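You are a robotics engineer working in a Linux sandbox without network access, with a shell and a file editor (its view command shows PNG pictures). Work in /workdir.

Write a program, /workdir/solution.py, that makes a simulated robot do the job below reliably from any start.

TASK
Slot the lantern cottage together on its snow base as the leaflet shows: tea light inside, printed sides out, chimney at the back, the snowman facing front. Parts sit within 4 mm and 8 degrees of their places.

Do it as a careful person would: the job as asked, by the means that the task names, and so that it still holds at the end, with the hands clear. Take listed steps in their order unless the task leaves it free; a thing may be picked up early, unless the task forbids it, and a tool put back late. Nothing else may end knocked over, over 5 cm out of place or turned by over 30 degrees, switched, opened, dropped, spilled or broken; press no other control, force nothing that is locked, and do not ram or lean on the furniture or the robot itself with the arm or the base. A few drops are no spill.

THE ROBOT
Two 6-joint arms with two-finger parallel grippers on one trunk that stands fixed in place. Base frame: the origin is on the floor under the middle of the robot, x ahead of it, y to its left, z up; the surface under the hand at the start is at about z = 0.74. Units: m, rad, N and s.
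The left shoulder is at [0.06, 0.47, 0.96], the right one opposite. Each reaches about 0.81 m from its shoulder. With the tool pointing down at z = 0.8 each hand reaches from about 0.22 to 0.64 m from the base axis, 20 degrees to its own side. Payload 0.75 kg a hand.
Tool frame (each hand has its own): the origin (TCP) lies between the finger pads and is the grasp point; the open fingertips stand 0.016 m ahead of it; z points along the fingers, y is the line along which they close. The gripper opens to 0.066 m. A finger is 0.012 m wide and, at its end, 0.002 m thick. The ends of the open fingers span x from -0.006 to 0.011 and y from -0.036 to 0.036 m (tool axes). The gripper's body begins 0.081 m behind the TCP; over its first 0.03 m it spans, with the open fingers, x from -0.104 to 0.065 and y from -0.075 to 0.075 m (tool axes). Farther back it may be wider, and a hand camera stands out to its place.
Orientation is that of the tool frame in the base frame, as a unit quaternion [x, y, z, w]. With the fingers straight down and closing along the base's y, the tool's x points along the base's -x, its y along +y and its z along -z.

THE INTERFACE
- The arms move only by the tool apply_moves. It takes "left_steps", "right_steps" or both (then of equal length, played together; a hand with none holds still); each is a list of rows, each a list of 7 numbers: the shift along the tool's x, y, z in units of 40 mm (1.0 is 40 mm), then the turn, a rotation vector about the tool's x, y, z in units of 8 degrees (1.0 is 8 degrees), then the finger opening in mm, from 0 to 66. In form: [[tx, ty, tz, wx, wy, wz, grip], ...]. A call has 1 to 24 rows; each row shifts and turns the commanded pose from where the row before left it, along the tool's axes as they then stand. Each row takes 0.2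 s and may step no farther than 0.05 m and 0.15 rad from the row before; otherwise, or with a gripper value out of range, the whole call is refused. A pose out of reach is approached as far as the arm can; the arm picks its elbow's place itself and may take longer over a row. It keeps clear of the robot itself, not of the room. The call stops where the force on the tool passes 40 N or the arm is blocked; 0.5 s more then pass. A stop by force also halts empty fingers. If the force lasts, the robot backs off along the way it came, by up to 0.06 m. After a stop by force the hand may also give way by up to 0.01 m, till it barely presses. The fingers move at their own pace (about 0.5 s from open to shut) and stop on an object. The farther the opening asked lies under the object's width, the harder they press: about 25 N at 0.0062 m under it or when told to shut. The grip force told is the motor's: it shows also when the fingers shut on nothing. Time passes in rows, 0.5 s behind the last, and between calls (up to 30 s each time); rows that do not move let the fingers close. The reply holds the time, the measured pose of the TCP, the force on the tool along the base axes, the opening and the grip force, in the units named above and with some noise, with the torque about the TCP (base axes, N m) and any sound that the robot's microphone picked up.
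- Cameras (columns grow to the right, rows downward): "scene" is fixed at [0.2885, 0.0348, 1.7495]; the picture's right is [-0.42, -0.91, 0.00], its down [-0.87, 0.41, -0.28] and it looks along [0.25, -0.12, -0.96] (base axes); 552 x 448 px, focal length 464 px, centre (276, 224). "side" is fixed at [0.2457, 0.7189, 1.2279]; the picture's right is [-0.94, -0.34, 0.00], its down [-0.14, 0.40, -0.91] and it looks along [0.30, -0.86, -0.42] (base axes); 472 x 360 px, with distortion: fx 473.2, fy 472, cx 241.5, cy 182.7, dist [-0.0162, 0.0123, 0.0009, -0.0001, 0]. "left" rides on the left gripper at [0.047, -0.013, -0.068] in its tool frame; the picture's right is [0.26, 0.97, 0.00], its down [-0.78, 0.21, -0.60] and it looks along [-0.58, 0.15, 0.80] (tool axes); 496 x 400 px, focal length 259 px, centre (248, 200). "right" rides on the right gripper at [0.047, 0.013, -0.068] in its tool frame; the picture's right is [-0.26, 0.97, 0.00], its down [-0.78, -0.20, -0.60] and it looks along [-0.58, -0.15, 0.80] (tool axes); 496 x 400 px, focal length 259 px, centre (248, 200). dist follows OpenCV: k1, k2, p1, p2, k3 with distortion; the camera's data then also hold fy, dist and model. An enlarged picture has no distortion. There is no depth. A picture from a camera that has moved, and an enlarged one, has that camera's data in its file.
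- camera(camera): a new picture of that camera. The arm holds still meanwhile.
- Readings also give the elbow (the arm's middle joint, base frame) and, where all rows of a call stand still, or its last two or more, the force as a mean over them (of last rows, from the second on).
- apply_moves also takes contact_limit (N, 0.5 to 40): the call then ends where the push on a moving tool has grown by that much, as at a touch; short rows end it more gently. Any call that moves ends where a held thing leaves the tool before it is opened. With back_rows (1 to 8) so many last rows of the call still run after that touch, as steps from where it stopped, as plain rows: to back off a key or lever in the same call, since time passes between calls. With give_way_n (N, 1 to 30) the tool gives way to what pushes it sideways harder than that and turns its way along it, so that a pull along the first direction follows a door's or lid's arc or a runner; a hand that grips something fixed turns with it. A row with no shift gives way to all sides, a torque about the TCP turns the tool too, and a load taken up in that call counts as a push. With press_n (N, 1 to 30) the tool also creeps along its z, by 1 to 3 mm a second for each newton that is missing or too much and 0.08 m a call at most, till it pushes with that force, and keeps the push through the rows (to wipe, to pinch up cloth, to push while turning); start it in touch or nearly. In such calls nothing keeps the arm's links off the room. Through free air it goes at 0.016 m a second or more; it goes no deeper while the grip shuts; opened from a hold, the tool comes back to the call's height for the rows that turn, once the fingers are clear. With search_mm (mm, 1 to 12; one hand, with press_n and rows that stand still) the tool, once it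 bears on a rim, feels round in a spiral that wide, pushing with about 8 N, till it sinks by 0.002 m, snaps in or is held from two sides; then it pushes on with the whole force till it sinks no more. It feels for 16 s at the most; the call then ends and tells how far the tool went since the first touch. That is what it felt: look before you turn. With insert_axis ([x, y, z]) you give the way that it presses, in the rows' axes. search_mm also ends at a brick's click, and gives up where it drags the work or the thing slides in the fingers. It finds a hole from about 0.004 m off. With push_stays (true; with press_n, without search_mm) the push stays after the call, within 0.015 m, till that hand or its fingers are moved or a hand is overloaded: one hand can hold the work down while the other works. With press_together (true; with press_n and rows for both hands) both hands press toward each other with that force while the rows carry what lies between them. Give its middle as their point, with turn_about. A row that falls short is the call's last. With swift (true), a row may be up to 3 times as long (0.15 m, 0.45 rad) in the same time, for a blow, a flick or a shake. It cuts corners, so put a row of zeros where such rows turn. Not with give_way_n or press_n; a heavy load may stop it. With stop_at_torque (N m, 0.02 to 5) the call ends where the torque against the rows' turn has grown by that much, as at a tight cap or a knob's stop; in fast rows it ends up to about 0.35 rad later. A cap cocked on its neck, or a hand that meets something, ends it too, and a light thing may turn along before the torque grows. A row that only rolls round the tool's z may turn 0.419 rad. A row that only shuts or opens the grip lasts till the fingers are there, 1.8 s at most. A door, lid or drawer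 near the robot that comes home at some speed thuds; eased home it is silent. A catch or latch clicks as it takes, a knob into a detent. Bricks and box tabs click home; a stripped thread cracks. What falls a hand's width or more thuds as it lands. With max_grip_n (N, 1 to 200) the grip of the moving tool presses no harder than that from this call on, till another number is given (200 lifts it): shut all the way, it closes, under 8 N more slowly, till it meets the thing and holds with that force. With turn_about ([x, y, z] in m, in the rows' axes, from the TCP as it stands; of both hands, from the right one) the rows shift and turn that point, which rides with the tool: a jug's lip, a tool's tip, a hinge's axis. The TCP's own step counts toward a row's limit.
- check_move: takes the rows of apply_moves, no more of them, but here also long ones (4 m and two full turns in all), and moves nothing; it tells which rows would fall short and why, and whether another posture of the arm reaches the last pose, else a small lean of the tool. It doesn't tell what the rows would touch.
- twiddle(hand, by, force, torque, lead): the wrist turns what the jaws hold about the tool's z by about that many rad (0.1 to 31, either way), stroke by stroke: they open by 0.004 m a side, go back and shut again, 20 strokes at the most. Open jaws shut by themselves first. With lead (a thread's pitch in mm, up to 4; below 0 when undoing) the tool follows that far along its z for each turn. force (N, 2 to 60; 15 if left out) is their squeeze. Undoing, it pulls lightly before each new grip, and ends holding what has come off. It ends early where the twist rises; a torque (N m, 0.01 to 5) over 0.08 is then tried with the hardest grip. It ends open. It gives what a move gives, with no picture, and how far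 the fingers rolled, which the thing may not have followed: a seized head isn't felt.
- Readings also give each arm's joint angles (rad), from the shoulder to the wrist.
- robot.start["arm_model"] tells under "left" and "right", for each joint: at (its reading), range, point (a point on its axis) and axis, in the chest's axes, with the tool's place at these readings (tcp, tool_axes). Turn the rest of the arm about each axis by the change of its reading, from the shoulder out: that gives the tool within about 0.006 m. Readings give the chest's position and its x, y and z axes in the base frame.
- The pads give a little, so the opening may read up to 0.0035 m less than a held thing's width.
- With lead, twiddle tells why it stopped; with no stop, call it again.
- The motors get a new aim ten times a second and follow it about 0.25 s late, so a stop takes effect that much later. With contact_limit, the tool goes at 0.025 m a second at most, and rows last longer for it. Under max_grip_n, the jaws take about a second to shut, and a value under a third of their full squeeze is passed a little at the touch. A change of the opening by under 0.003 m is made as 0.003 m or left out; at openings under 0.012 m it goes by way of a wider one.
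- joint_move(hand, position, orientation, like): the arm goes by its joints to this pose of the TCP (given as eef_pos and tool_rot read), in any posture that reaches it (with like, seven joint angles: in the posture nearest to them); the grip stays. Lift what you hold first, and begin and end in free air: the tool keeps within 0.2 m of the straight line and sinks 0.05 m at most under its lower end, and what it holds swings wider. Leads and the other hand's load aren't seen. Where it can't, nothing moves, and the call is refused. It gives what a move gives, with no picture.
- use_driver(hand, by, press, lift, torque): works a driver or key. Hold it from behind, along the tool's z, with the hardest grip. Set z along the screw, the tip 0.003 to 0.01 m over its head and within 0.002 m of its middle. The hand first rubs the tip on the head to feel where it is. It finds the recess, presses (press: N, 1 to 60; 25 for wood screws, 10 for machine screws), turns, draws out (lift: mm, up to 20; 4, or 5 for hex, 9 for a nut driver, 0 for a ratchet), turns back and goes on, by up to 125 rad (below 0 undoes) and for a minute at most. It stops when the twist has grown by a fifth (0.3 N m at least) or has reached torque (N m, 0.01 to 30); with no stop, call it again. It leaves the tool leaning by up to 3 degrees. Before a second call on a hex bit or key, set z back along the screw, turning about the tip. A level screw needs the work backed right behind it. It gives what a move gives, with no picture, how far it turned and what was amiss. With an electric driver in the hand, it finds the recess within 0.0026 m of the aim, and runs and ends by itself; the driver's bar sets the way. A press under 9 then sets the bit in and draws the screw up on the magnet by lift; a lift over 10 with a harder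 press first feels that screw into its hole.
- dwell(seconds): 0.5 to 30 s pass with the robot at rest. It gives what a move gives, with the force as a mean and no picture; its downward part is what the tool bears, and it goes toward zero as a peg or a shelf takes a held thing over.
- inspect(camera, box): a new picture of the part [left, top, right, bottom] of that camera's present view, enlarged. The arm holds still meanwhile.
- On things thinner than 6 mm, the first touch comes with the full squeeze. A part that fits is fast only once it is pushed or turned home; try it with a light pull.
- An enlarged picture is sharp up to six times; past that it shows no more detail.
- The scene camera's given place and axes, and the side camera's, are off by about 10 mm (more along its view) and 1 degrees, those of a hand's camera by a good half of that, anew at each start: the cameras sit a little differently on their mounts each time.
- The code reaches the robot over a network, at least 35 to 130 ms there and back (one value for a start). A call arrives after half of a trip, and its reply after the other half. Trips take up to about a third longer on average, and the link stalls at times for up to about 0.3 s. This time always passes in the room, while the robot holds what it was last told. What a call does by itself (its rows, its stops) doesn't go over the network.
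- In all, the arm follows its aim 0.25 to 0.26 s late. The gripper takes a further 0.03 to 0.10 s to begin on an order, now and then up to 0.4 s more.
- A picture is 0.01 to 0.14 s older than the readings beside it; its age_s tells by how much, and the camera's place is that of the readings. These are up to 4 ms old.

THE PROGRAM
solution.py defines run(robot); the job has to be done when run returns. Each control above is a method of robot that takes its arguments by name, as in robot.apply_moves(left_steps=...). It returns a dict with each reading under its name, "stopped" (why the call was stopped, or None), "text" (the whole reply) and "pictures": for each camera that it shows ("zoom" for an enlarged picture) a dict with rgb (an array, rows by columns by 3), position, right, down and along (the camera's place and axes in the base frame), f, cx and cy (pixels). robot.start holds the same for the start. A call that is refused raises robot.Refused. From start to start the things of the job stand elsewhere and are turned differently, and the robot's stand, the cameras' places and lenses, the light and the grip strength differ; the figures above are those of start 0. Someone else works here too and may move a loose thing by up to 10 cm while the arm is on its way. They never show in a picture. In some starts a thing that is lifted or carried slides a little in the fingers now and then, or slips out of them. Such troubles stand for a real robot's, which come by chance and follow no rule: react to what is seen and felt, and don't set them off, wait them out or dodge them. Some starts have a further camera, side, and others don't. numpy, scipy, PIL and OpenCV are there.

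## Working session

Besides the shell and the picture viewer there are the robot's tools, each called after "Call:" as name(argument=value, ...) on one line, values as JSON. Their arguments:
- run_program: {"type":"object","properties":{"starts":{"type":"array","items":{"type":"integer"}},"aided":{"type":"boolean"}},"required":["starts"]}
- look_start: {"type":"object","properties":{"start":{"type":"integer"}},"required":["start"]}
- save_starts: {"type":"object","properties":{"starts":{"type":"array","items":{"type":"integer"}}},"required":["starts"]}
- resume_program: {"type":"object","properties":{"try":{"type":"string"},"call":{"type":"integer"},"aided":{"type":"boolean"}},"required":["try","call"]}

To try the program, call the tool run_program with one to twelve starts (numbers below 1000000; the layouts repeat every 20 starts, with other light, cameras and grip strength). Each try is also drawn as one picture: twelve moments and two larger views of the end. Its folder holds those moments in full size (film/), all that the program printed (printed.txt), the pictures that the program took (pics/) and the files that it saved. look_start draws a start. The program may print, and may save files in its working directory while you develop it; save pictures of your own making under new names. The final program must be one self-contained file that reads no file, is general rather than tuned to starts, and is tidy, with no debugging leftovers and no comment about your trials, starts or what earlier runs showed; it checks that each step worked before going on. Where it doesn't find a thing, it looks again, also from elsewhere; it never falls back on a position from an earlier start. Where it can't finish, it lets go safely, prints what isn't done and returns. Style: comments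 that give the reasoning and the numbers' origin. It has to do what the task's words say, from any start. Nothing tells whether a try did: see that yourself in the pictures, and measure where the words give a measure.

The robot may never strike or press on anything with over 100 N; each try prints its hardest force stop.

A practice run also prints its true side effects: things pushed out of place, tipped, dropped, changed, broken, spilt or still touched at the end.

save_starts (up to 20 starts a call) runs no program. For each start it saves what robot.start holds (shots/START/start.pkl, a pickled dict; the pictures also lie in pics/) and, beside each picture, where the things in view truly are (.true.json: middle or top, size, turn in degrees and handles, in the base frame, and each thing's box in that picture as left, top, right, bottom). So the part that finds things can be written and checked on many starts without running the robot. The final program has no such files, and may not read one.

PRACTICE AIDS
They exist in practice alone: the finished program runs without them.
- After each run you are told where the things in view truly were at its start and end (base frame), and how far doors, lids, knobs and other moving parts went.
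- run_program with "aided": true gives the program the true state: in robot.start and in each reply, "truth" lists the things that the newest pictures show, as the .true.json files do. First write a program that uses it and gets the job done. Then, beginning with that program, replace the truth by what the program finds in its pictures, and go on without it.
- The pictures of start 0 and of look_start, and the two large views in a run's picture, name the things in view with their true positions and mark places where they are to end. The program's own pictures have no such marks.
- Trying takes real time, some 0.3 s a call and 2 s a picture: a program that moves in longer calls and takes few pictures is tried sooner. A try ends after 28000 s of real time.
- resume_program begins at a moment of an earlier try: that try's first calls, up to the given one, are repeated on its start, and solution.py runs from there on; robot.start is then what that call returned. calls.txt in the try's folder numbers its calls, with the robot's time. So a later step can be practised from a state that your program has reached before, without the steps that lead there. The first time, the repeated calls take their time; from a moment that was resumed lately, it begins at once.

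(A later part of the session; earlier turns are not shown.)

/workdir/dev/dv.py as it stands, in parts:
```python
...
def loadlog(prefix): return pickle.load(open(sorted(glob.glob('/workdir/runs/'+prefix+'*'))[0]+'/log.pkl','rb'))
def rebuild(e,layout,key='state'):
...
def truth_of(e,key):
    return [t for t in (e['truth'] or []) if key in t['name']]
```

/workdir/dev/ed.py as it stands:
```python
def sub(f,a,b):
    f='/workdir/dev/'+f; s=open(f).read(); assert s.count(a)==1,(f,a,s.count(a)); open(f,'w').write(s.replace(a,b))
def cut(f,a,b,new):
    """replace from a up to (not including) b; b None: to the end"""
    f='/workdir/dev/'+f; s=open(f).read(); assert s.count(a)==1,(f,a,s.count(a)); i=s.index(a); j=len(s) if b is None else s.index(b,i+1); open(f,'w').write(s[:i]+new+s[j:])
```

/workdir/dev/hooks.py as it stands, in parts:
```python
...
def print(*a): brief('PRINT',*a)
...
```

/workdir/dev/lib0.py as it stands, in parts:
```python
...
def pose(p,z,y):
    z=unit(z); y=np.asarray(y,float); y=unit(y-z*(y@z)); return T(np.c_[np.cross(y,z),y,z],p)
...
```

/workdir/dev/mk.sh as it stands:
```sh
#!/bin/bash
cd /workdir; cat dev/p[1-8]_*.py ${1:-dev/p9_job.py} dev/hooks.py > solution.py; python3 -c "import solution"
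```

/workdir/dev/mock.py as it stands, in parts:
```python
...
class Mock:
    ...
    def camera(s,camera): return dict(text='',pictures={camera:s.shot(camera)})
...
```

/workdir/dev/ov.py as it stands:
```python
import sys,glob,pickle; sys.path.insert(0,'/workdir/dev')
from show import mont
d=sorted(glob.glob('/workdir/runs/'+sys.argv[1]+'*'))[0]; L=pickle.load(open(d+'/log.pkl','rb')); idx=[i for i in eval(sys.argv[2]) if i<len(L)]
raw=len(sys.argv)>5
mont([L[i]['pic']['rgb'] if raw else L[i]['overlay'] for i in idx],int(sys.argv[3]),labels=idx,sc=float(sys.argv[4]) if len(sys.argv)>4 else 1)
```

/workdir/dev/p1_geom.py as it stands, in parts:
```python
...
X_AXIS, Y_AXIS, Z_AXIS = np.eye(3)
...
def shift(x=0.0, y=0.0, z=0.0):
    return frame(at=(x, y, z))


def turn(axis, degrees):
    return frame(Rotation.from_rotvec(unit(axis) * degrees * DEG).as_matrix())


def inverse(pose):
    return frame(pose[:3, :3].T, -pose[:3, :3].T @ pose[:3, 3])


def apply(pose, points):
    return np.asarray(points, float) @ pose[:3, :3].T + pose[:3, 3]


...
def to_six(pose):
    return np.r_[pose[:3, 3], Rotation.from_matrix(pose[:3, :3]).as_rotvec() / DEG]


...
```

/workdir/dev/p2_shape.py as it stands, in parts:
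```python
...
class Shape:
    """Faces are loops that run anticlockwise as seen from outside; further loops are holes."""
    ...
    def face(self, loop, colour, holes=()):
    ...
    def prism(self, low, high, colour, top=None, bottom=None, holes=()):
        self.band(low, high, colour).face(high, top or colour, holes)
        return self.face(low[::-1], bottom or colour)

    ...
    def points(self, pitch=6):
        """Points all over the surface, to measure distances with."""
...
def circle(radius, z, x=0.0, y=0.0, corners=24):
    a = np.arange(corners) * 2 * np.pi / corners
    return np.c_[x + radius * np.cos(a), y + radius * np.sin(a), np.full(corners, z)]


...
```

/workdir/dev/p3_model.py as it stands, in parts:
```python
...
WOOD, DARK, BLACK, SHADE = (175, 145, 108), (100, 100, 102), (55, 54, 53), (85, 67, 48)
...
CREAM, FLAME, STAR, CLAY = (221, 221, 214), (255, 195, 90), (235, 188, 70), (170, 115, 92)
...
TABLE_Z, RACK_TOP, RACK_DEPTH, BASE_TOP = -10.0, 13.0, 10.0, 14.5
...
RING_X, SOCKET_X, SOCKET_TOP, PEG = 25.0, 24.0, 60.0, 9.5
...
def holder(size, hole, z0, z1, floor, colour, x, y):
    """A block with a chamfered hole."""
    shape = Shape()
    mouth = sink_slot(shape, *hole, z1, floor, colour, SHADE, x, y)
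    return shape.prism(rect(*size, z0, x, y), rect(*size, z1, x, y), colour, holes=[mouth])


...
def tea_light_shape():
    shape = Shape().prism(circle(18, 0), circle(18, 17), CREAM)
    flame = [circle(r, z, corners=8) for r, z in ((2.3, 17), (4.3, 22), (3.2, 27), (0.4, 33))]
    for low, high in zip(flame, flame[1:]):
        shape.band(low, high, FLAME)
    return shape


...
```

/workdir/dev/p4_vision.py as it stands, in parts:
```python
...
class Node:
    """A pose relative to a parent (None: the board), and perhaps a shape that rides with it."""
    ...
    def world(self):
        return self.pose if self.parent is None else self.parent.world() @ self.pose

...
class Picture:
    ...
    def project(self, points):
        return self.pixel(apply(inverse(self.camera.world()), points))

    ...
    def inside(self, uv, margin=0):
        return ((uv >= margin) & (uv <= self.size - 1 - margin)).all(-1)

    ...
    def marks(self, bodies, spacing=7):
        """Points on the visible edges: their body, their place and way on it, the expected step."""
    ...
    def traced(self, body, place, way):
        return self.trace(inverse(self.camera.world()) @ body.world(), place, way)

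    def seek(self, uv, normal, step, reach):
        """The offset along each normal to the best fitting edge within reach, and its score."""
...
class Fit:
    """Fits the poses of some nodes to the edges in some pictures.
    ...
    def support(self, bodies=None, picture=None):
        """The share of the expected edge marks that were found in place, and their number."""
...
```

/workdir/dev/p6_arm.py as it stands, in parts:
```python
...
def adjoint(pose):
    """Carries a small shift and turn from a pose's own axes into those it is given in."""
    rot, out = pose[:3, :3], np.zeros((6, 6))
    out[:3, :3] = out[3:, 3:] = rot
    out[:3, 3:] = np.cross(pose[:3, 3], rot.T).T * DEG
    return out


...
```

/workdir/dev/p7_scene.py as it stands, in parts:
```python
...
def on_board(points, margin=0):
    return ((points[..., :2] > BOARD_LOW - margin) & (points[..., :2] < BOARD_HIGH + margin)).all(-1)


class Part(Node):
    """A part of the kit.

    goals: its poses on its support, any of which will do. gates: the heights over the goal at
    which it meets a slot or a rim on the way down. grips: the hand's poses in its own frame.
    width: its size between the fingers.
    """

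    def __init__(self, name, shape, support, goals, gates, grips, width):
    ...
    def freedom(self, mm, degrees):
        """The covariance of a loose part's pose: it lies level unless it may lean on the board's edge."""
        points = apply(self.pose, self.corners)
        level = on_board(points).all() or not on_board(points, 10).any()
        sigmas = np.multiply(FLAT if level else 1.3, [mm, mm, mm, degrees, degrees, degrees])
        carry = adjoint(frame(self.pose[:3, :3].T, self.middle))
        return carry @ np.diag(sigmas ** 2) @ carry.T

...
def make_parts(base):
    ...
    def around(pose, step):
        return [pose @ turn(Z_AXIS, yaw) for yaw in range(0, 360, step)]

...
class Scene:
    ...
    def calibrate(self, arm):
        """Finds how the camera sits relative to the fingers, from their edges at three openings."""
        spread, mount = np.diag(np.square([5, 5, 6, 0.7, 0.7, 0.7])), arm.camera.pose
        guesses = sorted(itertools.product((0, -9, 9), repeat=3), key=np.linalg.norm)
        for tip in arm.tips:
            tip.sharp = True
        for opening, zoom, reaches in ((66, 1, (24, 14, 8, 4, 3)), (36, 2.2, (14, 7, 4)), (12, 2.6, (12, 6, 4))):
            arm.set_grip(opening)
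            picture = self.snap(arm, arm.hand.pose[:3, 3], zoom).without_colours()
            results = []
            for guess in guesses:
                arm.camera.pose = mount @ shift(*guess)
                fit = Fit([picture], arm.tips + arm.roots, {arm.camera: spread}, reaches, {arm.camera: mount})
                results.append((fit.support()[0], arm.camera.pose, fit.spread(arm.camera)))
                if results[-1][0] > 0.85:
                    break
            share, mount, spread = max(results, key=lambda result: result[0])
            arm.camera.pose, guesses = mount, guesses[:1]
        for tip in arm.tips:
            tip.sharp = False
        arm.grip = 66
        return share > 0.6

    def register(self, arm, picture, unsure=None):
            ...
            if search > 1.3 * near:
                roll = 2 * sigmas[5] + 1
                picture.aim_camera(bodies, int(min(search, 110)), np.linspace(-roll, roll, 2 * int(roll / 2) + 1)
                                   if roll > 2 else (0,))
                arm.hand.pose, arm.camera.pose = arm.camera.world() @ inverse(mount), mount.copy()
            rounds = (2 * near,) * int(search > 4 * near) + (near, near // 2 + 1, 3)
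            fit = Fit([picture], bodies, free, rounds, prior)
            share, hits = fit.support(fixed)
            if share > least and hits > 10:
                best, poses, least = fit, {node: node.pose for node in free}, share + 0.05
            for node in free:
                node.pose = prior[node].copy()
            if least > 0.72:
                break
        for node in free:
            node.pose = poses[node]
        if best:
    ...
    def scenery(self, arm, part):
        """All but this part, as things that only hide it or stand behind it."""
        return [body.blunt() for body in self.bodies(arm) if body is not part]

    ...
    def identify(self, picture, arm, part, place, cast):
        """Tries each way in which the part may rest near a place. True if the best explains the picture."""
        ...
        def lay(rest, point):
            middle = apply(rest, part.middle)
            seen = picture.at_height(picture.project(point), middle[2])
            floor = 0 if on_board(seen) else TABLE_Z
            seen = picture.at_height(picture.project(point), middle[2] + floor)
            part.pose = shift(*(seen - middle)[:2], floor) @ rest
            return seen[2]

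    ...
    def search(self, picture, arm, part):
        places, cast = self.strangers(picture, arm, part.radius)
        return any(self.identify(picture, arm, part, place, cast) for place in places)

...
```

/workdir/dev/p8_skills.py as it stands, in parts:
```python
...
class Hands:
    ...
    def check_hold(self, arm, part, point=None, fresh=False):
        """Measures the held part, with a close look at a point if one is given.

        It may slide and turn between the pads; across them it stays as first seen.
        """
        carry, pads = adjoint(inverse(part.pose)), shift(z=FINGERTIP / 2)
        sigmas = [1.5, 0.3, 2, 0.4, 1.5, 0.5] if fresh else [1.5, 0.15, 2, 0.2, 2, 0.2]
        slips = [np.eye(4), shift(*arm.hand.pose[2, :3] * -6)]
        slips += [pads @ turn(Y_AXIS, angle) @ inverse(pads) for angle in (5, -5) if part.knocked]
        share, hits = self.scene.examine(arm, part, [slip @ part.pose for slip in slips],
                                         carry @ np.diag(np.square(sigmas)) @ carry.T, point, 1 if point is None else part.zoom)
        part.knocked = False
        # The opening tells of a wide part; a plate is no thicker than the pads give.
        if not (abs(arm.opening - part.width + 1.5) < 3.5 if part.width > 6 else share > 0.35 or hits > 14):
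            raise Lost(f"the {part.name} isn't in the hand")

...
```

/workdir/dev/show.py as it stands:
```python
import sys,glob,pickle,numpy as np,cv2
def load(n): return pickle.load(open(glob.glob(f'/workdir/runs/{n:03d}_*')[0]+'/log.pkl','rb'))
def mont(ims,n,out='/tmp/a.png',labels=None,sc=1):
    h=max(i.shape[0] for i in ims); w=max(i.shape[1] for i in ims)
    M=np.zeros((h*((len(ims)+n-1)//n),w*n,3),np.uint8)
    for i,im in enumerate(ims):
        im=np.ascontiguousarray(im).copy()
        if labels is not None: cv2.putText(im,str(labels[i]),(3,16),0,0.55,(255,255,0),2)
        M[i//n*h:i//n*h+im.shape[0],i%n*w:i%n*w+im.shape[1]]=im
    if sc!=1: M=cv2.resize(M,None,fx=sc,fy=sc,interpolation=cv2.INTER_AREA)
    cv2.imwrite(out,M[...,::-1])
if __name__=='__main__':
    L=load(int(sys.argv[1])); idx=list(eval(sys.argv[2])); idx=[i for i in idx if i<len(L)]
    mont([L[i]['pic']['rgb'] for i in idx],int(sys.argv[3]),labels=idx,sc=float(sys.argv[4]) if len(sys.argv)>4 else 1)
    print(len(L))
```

```bash
cd /workdir && awk '/grasp.*door gable/{f=1} f{print; n++} n>13{exit}' runs/031_start4/trace.txt | grep -v "travel\|set_grip" | cut -c1-170; python3 dev/bias.py 031 "door gable" "back gable" "right wall" "left wall" "snowman" "fence" "tall fir foot" "short fir foot" "tall fir top" "short fir top" chimney roof| awk '{ if ($0 !~ /_start/) print; else { s=$0; gsub(/ y[-0-9.]* t[0-9.\/]*/,"",s); if (s ~ /[[ -][2-9]\.[0-9]*[] ]/) print s } }'; python3 dev/ov.py 031_start4 "[19,20,21,22]" 4 0.75
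```

```text
grasp c62 t120 door gable lean 0
  #19 c64 l z1.0 ok 0.89/185 dh [ 0.2  0.2  0.2  0.2 -0.1 -0.1] | door gable 0.82/31 [ 0.3  0.   0.  -0.   0.2 -0.1]
  #20 c68 l z1.0 ok 0.91/183 dh [-0.   0.  -0.1  0.   0.   0. ] | door gable 0.76/26 [ 0.5  0.4 -3.1  0.  -0.1 -0.3]
seat c68 t131 door gable [-6.3  0.1 14.5]
  #21 c70 l z1.0 ok 0.83/165 dh [-0.2  0.1 -0.2 -0.  -0.1  0.1] | door gable 0.88/28 [-0.   0.2  0.2  0.3  0.   0. ]
  #22 c72 l z2.5 ok 0.74/116 dh [0.1 1.  1.5 0.1 0.  0. ] | door gable 0.66/55 [ 0.7 -0.1 -0.1  0.  -0.4  0.2]
  settle c78 True [-0.9  0.1  0. ] [-0.  -1.2 -0.2] [ 1.  -0.5 -1.2] [ 0.9 -1.3  0.3] [-1.4  0.8 -0.7] [-1.2  0.5 -1.4]
  sink c79 9.0 -> [-5.2 -1.6 10.1] F [-2.5  3.   1.5]
  sink c80 6.1 -> [-5.  -0.1  5. ] F [-0.4  0.7  2.4]
let_go c81 t151 err [-0.7 -0.2  0.8  0.2 -0.2  0.1]
031_start12 door gable #21[-0.5 -1.2 -2.7]; #22[ 0.2 -0.7 -0.6];
031_start21 door gable #16[ 0.1 -1.  -3.3]; #17[ 0.5 -0.7 -1.6];
/031_start4 door gable #21[ 0.9 -0.4 -2.5]; #22[ 2.2 -0.  -4.9];
door gable [ 0.5 -0.4 -1.2] [0.7 0.4 1.9]
031_start12 back gable #26[ 0.3 -1.4 -4.8]; #27[ 0.5 -1.3 -2. ];
back gable [ 0.1 -0.3 -0.5] [0.3 0.6 1.6]
right wall [0.8 0.1 0.1] [0.6 0.6 0.7]
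left wall [-0.1 -0.2 -0.1] [0.4 0.5 0.7]
/031_start3 snowman #94[-1.3  0.9  2.2]; #95[-0.6 -0.3  1.4];
snowman [-0.1 -0.2  1. ] [0.6 0.6 0.7]
031_start12 fence #99[-0.3 -1.2 -3.2]; #100[-0.3 -0.2 -0.9]; #101[ 0.4 -0.5 -1.7];
/031_start3 fence #99[ 1.1  0.2 -4.5]; #100[ 1.3  0.8 -1.9];
fence [ 0.3  0.  -0.8] [0.6 0.6 1.5]
031_start12 tall fir foot #70[ 0.5  0.2 -5.9]; #71[ 0.6  0.4 -3.2];
/031_start3 tall fir foot #69[ 0.8  1.4 -5.5]; #70[ 0.1  0.5 -5.3];
tall fir foot [ 0.7  0.3 -1.8] [0.4 0.5 2.4]
short fir foot [-0.1 -0.1 -0.2] [0.9 0.4 0.5]
031_start12 tall fir top #80[ 0.4  0.  -6.2]; #82[-0.2 -0.6 -4.5]; #83[-0.1  0.3 -4.5];
tall fir top [ 0.6 -0.2 -1.1] [0.6 0.4 2. ]
031_start12 short fir top #87[-0.1 -0.  -3.8]; #89[ 0.5 -0.2 -3.5]; #90[ 0.9 -0.1 -3.5];
/031_start4 short fir top #94[ 1.6  0.  -0.1]; #96[ 2.2 -0.1 -1.2]; #97[ 1.9 -0.3 -2. ];
short fir top [ 0.3 -0.2 -1.2] [1.  0.3 1.2]
chimney [ 0.3 -0.2 -0.3] [0.4 0.6 0.4]
/031_start3 roof #52[0.3 0.5 0.4]; #53[0.8 0.3 2.3];
roof [ 0.2 -0.2  0.9] [0.7 0.4 0.5]
```

View /tmp/a.png

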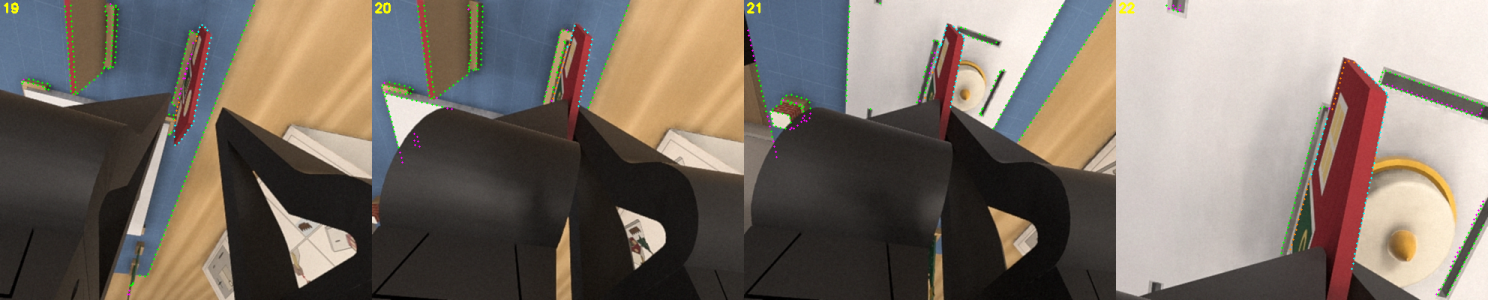

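```bash
cd /workdir && cat > dev/slips.py <<'EOF'
exec(open('/workdir/dev/dv.py').read())
np.set_printoptions(precision=1)
NM={'fence':'picket fence','roof':'snowy roof','tea light':'battery tea light','right wall':'side wall','left wall':'side wall'}
P=make_parts(Node())
def zerr(e,name,st):
    W=st['arms'][e['side']]['hand']@st['parts'][name][0]
    ts=[t for t in e['truth'] or [] if t['name']==NM.get(name,name)]
    if not ts: return None
    est=apply(W,P[name].middle); w=apply(st['reck']['board'],est); t=min(ts,key=lambda t:np.linalg.norm(np.array(t['centre'])*1000-w))
    return est[2]+750-t['centre'][2]*1000
if __name__=='__main__':
  for d in sorted(glob.glob('/workdir/runs/'+sys.argv[1]+'*')):
    L=pickle.load(open(d+'/log.pkl','rb')); out=[]
    for i,e in enumerate(L):
        name=e.get('measure',{}).get('part')
        if name and e['after']['parts'][name][1]:
            a=zerr(e,name,e['after'])
            if a is None: continue
            H=e['after']['arms'][e['side']]['hand']; dz=(apply(H@e['after']['parts'][name][0],P[name].middle)-apply(H@e['measure']['guesses'][0],P[name].middle))[2]
            if abs(dz)>2: out.append(f"#{i}{name[:7]} z{e['pic']['f']/259:.0f} {a-dz:.1f}>{a:.1f}")
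    print(d[-11:],'; '.join(out))
EOF
python3 dev/slips.py 029; python3 dev/slips.py 031
```

```text
029_start20 
029_start21 #41door ga z3 0.3>3.2; #43door ga z1 1.1>4.7; #45door ga z1 2.3>7.6; #48door ga z1 -3.4>-10.8
029_start27 
029_start30 #10tea lig z1 0.4>3.8; #89tall fi z1 3.3>0.5
029_start38 
029_start39 #12tea lig z3 0.1>-5.2
031_start12 #21door ga z1 0.5>-2.7; #25back ga z1 0.8>-3.8; #53roof z1 9.4>1.6; #69tall fi z1 -0.7>-5.7; #80tall fi z1 -0.6>-6.2; #87short f z1 0.9>-3.7; #98fence z1 1.0>-3.0
031_start21 #16door ga z1 0.1>-3.2
/031_start3 #27back ga z3 1.8>-0.2; #68tall fi z1 0.3>-5.0; #98fence z1 0.5>-4.0; #100fence z2 -4.1>-1.9
031_start30 #10tea lig z1 -0.9>2.8
/031_start4 #20door ga z1 0.5>-2.7; #26back ga z1 3.3>0.5; #36left wa z1 2.5>0.2; #107fence z1 3.7>1.3
/031_start9 
```

```bash
cd /workdir && cat > /tmp/v.py <<'EOF'
exec(open('/workdir/dev/dv.py').read())
np.set_printoptions(precision=1); ims=[]
for pre,lay,i in (('031_start12',12,69),('031_start12',12,80),('031_start3',3,98),('031_start4',4,20)):
    e=loadlog(pre)[i]; sc,arm,pic=rebuild(e,lay,'after'); m=e['measure']; part=sc.parts[m['part']]; others=sc.scenery(arm,part)
    print(pre,i,arm.camera.pose[:3,3],arm.opening)
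    for g in m['guesses']:
        part.pose=g; f=Fit([pic],others+[part],{part:m['spread']},(7,4,3)); print('   ',f.support(),to_six(part.pose@inverse(m['guesses'][0])))
        p=pic.around(apply(part.world(),part.middle),62); big=Picture(dict(rgb=cv2.resize((255*(p.rgb/255.)**.7).astype('u1'),None,fx=3,fy=3,interpolation=cv2.INTER_CUBIC),f=p.f*3,cx=(p.centre[0]+.5)*3,cy=(p.centre[1]+.5)*3),p.camera)
        im=np.ascontiguousarray(big.rgb).copy()
        for b,pl,w,s in pic.marks(others+[part]):
            _,uv,nm=pic.traced(b,pl,w); off,q=pic.seek(uv,nm,s,3)
            for u,o,qq in zip(big.traced(b,pl,w)[1],off,q): cv2.circle(im,tuple(np.rint(u).astype(int)),2,(0,255,255) if abs(o)<1.5 and qq>.25 else (255,0,0),-1)
        ims.append(im)
mont(ims[::2]+ims[1::2],4)
EOF
python3 /tmp/v.py
```

```text
031_start12 69 [ 41.6   7.8 -75.6] 2.2
    (0.7037037037037037, 19) [ 0.2 -0.1 -0.2  0.1  0.2  0. ]
    (0.7666666666666667, 23) [ 0.2 -0.3  5.1  0.1 -0.3 -0.2]
031_start12 80 [ 41.6   7.8 -75.6] 2.4
    (0.8275862068965517, 24) [-0.1  0.   0.2 -0.  -0.1  0. ]
    (0.9259259259259259, 25) [ 0.1  0.   5.7  0.1 -0.5 -0. ]
031_start3 98 [ 47.    7.9 -74.6] 2.2
    (0.6875, 22) [-0.1 -0.   0.   0.1 -0.1 -0. ]
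    (0.7419354838709677, 23) [-0.8 -0.3  4.5  0.1  0.3 -0.3]
031_start4 20 [ 37.7 -15.3 -71. ] 1.8
    (0.6388888888888888, 23) [ 0.4  0.   0.1 -0.2  0.2 -0. ]
    (0.7647058823529411, 26) [ 0.3  0.4  3.1 -0.1  0.   0.3]
```

View /tmp/a.png

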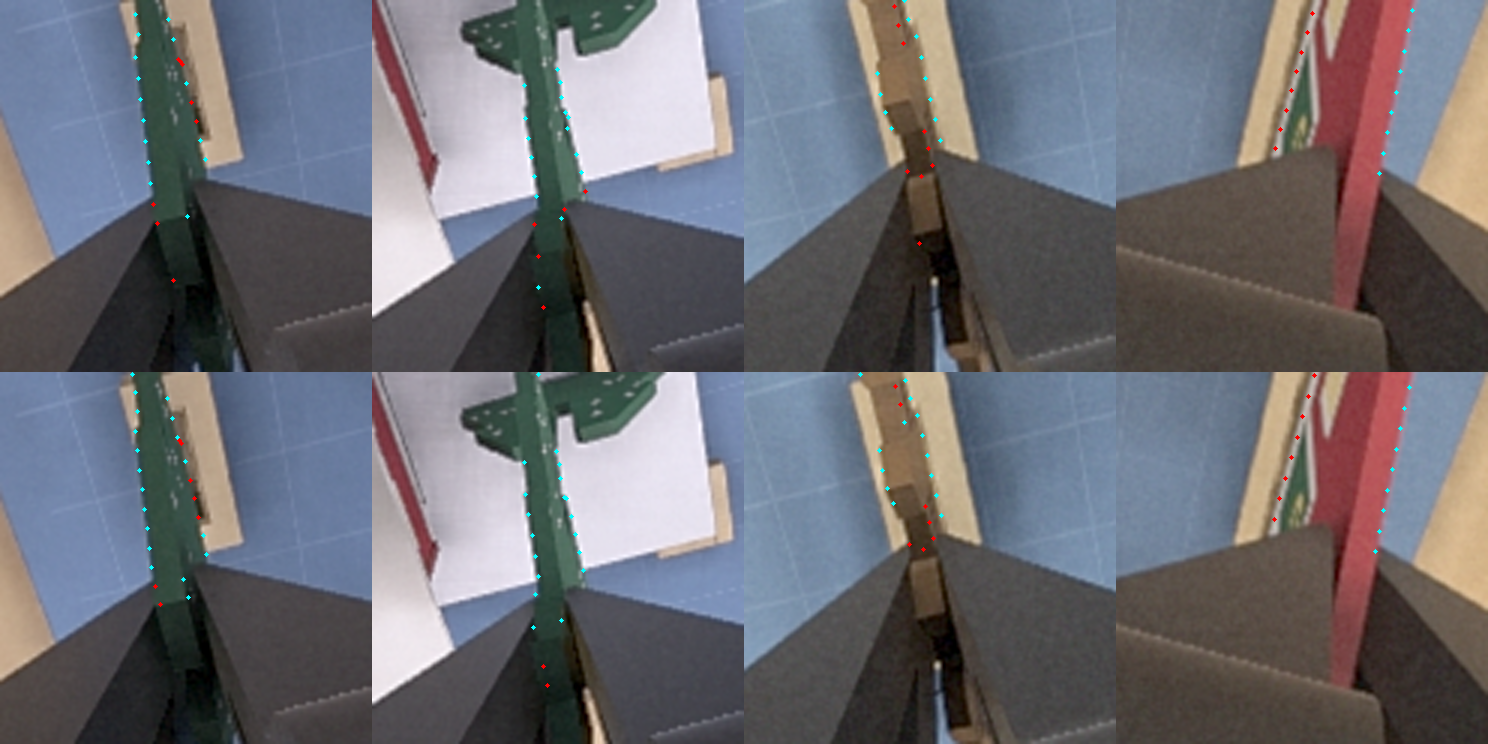

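```bash
cd /workdir && cat > /tmp/e1.py <<'EOF'
import sys; sys.path.insert(0,'/workdir/dev')
from ed import *
sub('p3_model.py','''    shape = Shape().prism(circle(18, 0), circle(18, 17), CREAM)
''','''    shape = Shape().prism(circle(18, 0), circle(18, 17), np.multiply(CREAM, 1.6), top=CREAM)  # its side glows
''')
sub('p3_model.py','''    shape = Shape()
    ring = [circle''','''    shape = Shape().face(circle(19, BASE_TOP + 0.1, RING_X), DARK)  # it lies in the tea light's shadow
    ring = [circle''')
EOF
python3 /tmp/e1.py; cat > /tmp/v.py <<'EOF'
import sys; sys.argv=sys.argv[:2]; which=sys.argv[1]; __name__='x'
exec(open('/workdir/dev/slips.py').read())
OPT={'A':(0,1.1,2,2),'B':(1,1.1,2,2),'C':(1,1.1,3,3),'D':(0,1.35,2,2),'E':(1,1.1,2,4)}
R={k:[] for k in OPT}
for d in sorted(glob.glob('/workdir/runs/'+which+'*/log.pkl')):
    L=pickle.load(open(d,'rb')); lay=int(d.split('start')[1].split('/')[0]); chains=[]; last=None
    for i,e in enumerate(L):
        name=e.get('measure',{}).get('part')
        if not name: continue
        if e['after']['parts'][name][1]:
            if last!=name: chains.append((name,[]))
            chains[-1][1].append(i); last=name
        elif name==last: last=None
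    for name,idx in chains:
        if len(idx)<3 or name in('roof','tea light','chimney') or '029' in d and 'gable' in name: continue
        poses={k:L[idx[0]]['measure']['guesses'][0] for k in OPT}
        for n,i in enumerate(idx[:3]):
            e=L[i]; sc,arm,pic=rebuild(e,lay,'after'); part=sc.parts[name]; others=sc.scenery(arm,part); near=int(6+pic.f/130)
            for k,(common,fav,s1,s2) in OPT.items():
                p0=poses[k]; carry=adjoint(inverse(p0)); sig=[1.5,.3,s1,.4,1.5,.5] if n==0 else [1.5,.15,s2 if n==2 else s1,.2,2,.2]; res=[]
                for g in (p0,shift(*arm.hand.pose[2,:3]*-6)@p0):
                    part.pose=g; sh,h=Fit([pic],others+[part],{part:carry@np.diag(np.square(sig))@carry.T},(near,near//2+1,3),{part:p0} if common else None).support()
                    res.append((sh*np.sqrt(h)*(1 if res else fav),part.pose))
                poses[k]=max(res,key=lambda r:r[0])[1]
        b=truth_of(e,'snow base'); ts=[t for t in e['truth'] if t['name']==NM.get(name,name)]
        if not b or not ts: continue
        B=shift(*(np.array(b[0]['centre'][:2])*1000),750)@turn(Z_AXIS,b[0]['yaw']+90)
        for k in OPT:
            est=apply(inverse(sc.base.pose)@arm.hand.pose@poses[k],part.middle); er=min([est-apply(inverse(B),np.array(t['centre'])*1000) for t in ts],key=np.linalg.norm)
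            R[k].append(er@arm.hand.pose[:3,:3])
for k,v in R.items(): v=np.array(v); print(which,k,len(v),'mean',v.mean(0).round(2).tolist(),'rms',np.sqrt((v**2).mean(0)).round(2).tolist(),'z',np.sort(v[:,2])[[0,1,2,3,-4,-3,-2,-1]])
EOF
export OMP_NUM_THREADS=1; echo 029 031 | xargs -n1 -P2 python3 /tmp/v.py
```

```text
029 A 40 mean [-0.19, 0.11, 0.32] rms [0.84, 0.47, 1.55] z [-1.7 -1.7 -1.2 -1.2  1.5  1.8  3.   8. ]
029 B 40 mean [-0.21, 0.11, 0.02] rms [0.73, 0.48, 0.76] z [-1.7 -1.7 -1.2 -1.2  0.9  1.2  1.5  1.8]
029 C 40 mean [-0.2, 0.11, -0.03] rms [0.73, 0.48, 0.8] z [-1.9 -1.8 -1.4 -1.3  0.9  1.1  1.3  1.6]
029 D 40 mean [-0.21, 0.11, 0.02] rms [0.73, 0.48, 0.76] z [-1.7 -1.7 -1.2 -1.2  0.9  1.2  1.5  1.8]
029 E 40 mean [-0.21, 0.11, -0.01] rms [0.74, 0.48, 0.76] z [-1.8 -1.7 -1.4 -1.2  0.9  1.   1.3  1.3]
031 A 60 mean [-0.27, -0.04, 0.5] rms [0.72, 0.65, 1.54] z [-1.5 -1.5 -1.4 -1.4  3.5  4.5  4.9  5.3]
031 B 60 mean [-0.23, -0.06, 0.01] rms [0.7, 0.6, 0.88] z [-1.6 -1.5 -1.4 -1.4  1.8  1.9  1.9  2. ]
031 C 60 mean [-0.23, -0.06, -0.01] rms [0.69, 0.6, 0.94] z [-1.9 -1.8 -1.8 -1.6  1.9  1.9  1.9  2. ]
031 D 60 mean [-0.25, -0.05, 0.08] rms [0.7, 0.6, 0.92] z [-1.5 -1.5 -1.4 -1.4  1.9  1.9  2.   2. ]
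031 E 60 mean [-0.23, -0.06, 0.02] rms [0.7, 0.6, 0.93] z [-1.7 -1.6 -1.6 -1.5  1.9  1.9  1.9  2. ]
```

```bash
cd /workdir && cat > /tmp/e1.py <<'EOF'
import sys; sys.path.insert(0,'/workdir/dev')
from ed import *
sub('p7_scene.py','''        for guess in guesses:
            part.pose = guess
            share, hits = Fit([picture], bodies, {part: spread}, (near, near // 2 + 1, 3)).support()
''','''        # How deep a held plate sits hardly shows, so all its guesses are drawn toward the first.
        prior = {part: guesses[0]} if part.parent else None
        for guess in guesses:
            part.pose = guess
            share, hits = Fit([picture], bodies, {part: spread}, (near, near // 2 + 1, 3), prior).support()
''')
sub('p8_skills.py','''[1.5, 0.15, 2, 0.2, 2, 0.2]''','''[1.5, 0.15, 2, 0.2, 2 + 2 * part.knocked, 0.2]''')
sub('p7_scene.py','''            if share > least and hits > 10:''','''            if share > least and hits > (4 if share > 0.85 else 10):  # a held part may hide nearly all''')
sub('p7_scene.py','''class Part(Node):''','''def floor_under(points):
    """The height of the snow base, the board or the table at these places."""
    on_base = (np.abs(points[..., :2]) < (75, 122)).all(-1)
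    return np.where(on_base, BASE_TOP, np.where(on_board(points), 0, TABLE_Z))


class Part(Node):''')
sub('p7_scene.py','''        level = on_board(points).all() or not on_board(points, 10).any()
''','''        level = np.ptp(floor_under(points)) == 0 and on_board(points).all() == on_board(points, 10).any()
''')
sub('p7_scene.py','''it lies level unless it may lean on the board's edge.''','''it lies level unless it may lean on an edge.''')
sub('p7_scene.py','''            floor = 0 if on_board(seen) else TABLE_Z
''','''            floor = float(floor_under(seen))
''')
sub('p7_scene.py','''        return any(self.identify(picture, arm, part, place, cast) for place in places)''','''        last = apply(part.pose, part.middle)  # white things don't stand out on the snow
        places += [last] * int(picture.inside(picture.project(last)))
        return any(self.identify(picture, arm, part, place, cast) for place in places)''')
EOF
python3 /tmp/e1.py; bash dev/mk.sh; cat > /tmp/v.py <<'EOF'
exec(open('/workdir/dev/dv.py').read())
np.set_printoptions(precision=1)
# replay all searches
for d in sorted(glob.glob('/workdir/runs/'+sys.argv[1]+'*/log.pkl')):
    L=pickle.load(open(d,'rb')); lay=int(d.split('start')[1].split('/')[0]); T=open(d.replace('log.pkl','trace.txt')).read(); out=[]
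    import re
    for i,name,r in re.findall(r'#(\d+) c\d+ search ([a-z ]+) (True|False)',T):
        e=L[int(i)]; sc,arm,pic=rebuild(e,lay); p=sc.parts[name]; ok=sc.search(pic,arm,p)
        dd=np.linalg.norm(apply(p.pose,p.middle)-apply(e['after']['parts'][name][0],p.middle))
        out.append(f"{name[:3]} {r[0]}{str(ok)[0]} {dd:.1f}")
    print(d.split('/')[-2],'; '.join(out))
EOF
export OMP_NUM_THREADS=1; echo 029 031 | xargs -n1 -P2 python3 /tmp/v.py
```

```text
031_start12 roo TT 0.0; tea TT 0.1; chi TT 0.0; roo TT 0.0
031_start21 roo TT 0.0; tea TT 0.2; chi TT 0.0
031_start3 roo TT 0.0; tea TT 0.2; chi TT 0.0; roo TT 0.0
031_start30 roo TT 0.0; tea TT 0.2; chi TT 0.0
031_start4 roo TT 0.0; tea TT 0.1; chi TT 0.0; roo TT 0.0
031_start9 roo TT 0.0; tea TT 0.1; chi TT 0.0
029_start20 roo TT 0.0; tea TT 0.2; chi TT 0.0; roo TT 0.0; chi TT 0.0; roo TT 0.0
029_start21 roo TT 0.0; tea TT 0.2; chi TT 0.0; doo FF 0.0; doo FF 0.0; doo FF 0.0; doo FF 0.0; doo FF 0.0; doo FF 0.0; doo FF 0.0; doo FF 0.0; doo FF 0.0; doo FF 0.0; doo FF 0.0; doo FF 0.0; doo FF 0.0; doo FF 0.0; doo FF 0.0; doo FF 0.0; doo FF 0.0; doo FF 0.0; doo FF 0.0; doo FF 0.0; doo FF 0.0; doo FF 0.0; doo FF 0.0; doo FF 0.0; doo FF 0.0; doo FF 0.0; doo FF 0.0; doo FF 0.0; doo FF 0.0; doo FF 0.0; doo FF 0.0; doo FF 0.0; doo FF 0.0; doo FF 0.0; doo FF 0.0; doo FF 0.0; doo FF 0.0; doo FF 0.0; doo FF 0.0; doo FF 0.0; doo FF 0.0; doo FF 0.0; doo FF 0.0; doo FF 0.0; doo FF 0.0; doo FF 0.0; doo FF 0.0; doo FF 0.0; doo FF 0.0; doo FF 0.0; doo FF 0.0; doo FF 0.0; doo FF 0.0; doo FF 0.0; doo FF 0.0; doo FF 0.0; doo FF 0.0; doo FF 0.0; doo FF 0.0; doo FF 0.0; doo FF 0.0; doo FF 0.0; doo FF 0.0; doo FF 0.0; doo FF 0.0; doo FF 0.0; doo FF 0.0; doo FF 0.0; doo FF 0.0; doo FF 0.0; doo FF 0.0; doo FF 0.0; doo FF 0.0; doo FF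 0.0; doo FF 0.0; doo FF 0.0; doo FF 0.0; doo FF 0.0; doo FF 0.0; doo FF 0.0; doo FF 0.0; doo FF 0.0; doo FF 0.0; doo FF 0.0; doo FF 0.0; doo FF 0.0; doo FF 0.0; doo FF 0.0; doo FF 0.0; doo FF 0.0; doo FF 0.0; doo FF 0.0; doo FF 0.0; doo FF 0.0; doo FF 0.0; doo FF 0.0; doo FF 0.0; doo FF 0.0; doo FF 0.0; doo FF 0.0; doo FF 0.0; doo FF 0.0; doo FF 0.0; doo FF 0.0; doo FF 0.0; doo FF 0.0; doo FF 0.0; doo FF 0.0; doo FF 0.0; doo FF 0.0; doo FF 0.0; doo FF 0.0; doo FF 0.0; doo FF 0.0; doo FF 0.0; doo FF 0.0; doo FF 0.0; doo FF 0.0; doo FF 0.0; doo FF 0.0; doo FF 0.0; doo FF 0.0; doo FF 0.0; doo FF 0.0; doo FF 0.0; doo FF 0.0; doo FF 0.0; doo FF 0.0; doo FF 0.0; doo FF 0.0; doo FF 0.0; doo FF 0.0; doo FF 0.0; doo FF 0.0; doo FF 0.0; doo FF 0.0; doo FF 0.0; doo FF 0.0; doo FF 0.0; doo FF 0.0; doo FF 0.0; doo FF 0.0; doo FF 0.0; doo FF 0.0; doo FF 0.0; doo FF 0.0; doo FF 0.0; doo FF 0.0; doo FF 0.0; doo FF 0.0; doo FF 0.0; doo FF 0.0; doo FF 0.0; doo FF 0.0; doo FF 0.0; doo FF 0.0; doo FF 0.0; doo FF 0.0; doo FF 0.0; doo FF 0.0; doo FF 0.0; doo FF 0.0; doo FF 0.0; doo FF 0.0; doo FF 0.0; doo FF 0.0; doo FF 0.0; doo FF 0.0; doo FF 0.0; doo FF 0.0; doo FF 0.0; doo FF 0.0; doo FF 0.0; doo FF 0.0; doo FF 0.0; doo FF 0.0; doo FF 0.0; doo FF 0.0; doo FF 0.0; doo FF 0.0; doo FF 0.0; doo FF 0.0; doo FF 0.0; doo FF 0.0; doo FF 0.0; doo FF 0.0; doo FF 0.0; doo FF 0.0; doo FF 0.0; doo FF 0.0; doo FF 0.0; doo FF 0.0; doo FF 0.0; doo FF 0.0; doo FF 0.0; doo FF 0.0; doo FF 0.0; doo FF 0.0; doo FF 0.0; doo FF 0.0; doo FF 0.0; doo FF 0.0; doo FF 0.0; doo FF 0.0; doo FF 0.0; doo FF 0.0; doo FF 0.0; doo FF 0.0; doo FF 0.0; doo FF 0.0; doo FF 0.0; doo FF 0.0; doo FF 0.0; doo FF 0.0; doo FF 0.0; doo FF 0.0; doo FF 0.0; doo FF 0.0; doo FF 0.0; doo FF 0.0; doo FF 0.0; doo FF 0.0; doo FF 0.0; doo FF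 0.0; doo FF 0.0; doo FF 0.0; doo FF 0.0; doo FF 0.0; doo FF 0.0; doo FF 0.0; doo FF 0.0; doo FF 0.0; doo FF 0.0; doo FF 0.0; doo FF 0.0; doo FF 0.0; doo FF 0.0; doo FF 0.0; doo FF 0.0; doo FF 0.0; doo FF 0.0; doo FF 0.0; doo FF 0.0
029_start27 roo TT 0.0; tea TT 0.1; chi TT 0.0; roo TT 0.0
029_start30 roo TT 0.0; tea TT 0.2; chi TT 0.0
029_start38 roo TT 0.0; tea TT 0.1; chi FF 0.0; chi FF 0.0; chi TT 0.0; chi TT 0.0
029_start39 roo TT 0.0; tea TT 0.3; chi TT 0.0
```

```bash
cd /workdir; ls; wc -l dev/p*.py solution.py; ls runs | tail -8
```

```text
bak
dev
pics
runs
shots
solution.py
start0
    65 dev/p1_geom.py
    80 dev/p2_shape.py
   140 dev/p3_model.py
   331 dev/p4_vision.py
    44 dev/p5_link.py
   309 dev/p6_arm.py
   407 dev/p7_scene.py
   377 dev/p8_skills.py
   243 dev/p9_job.py
    13 dev/plot.py
   113 dev/pm.py
  2119 solution.py
  4241 total
mock11_
mock13_
mock16_
mock17_
mock18_
mock1_
mock2_
mock7_
```

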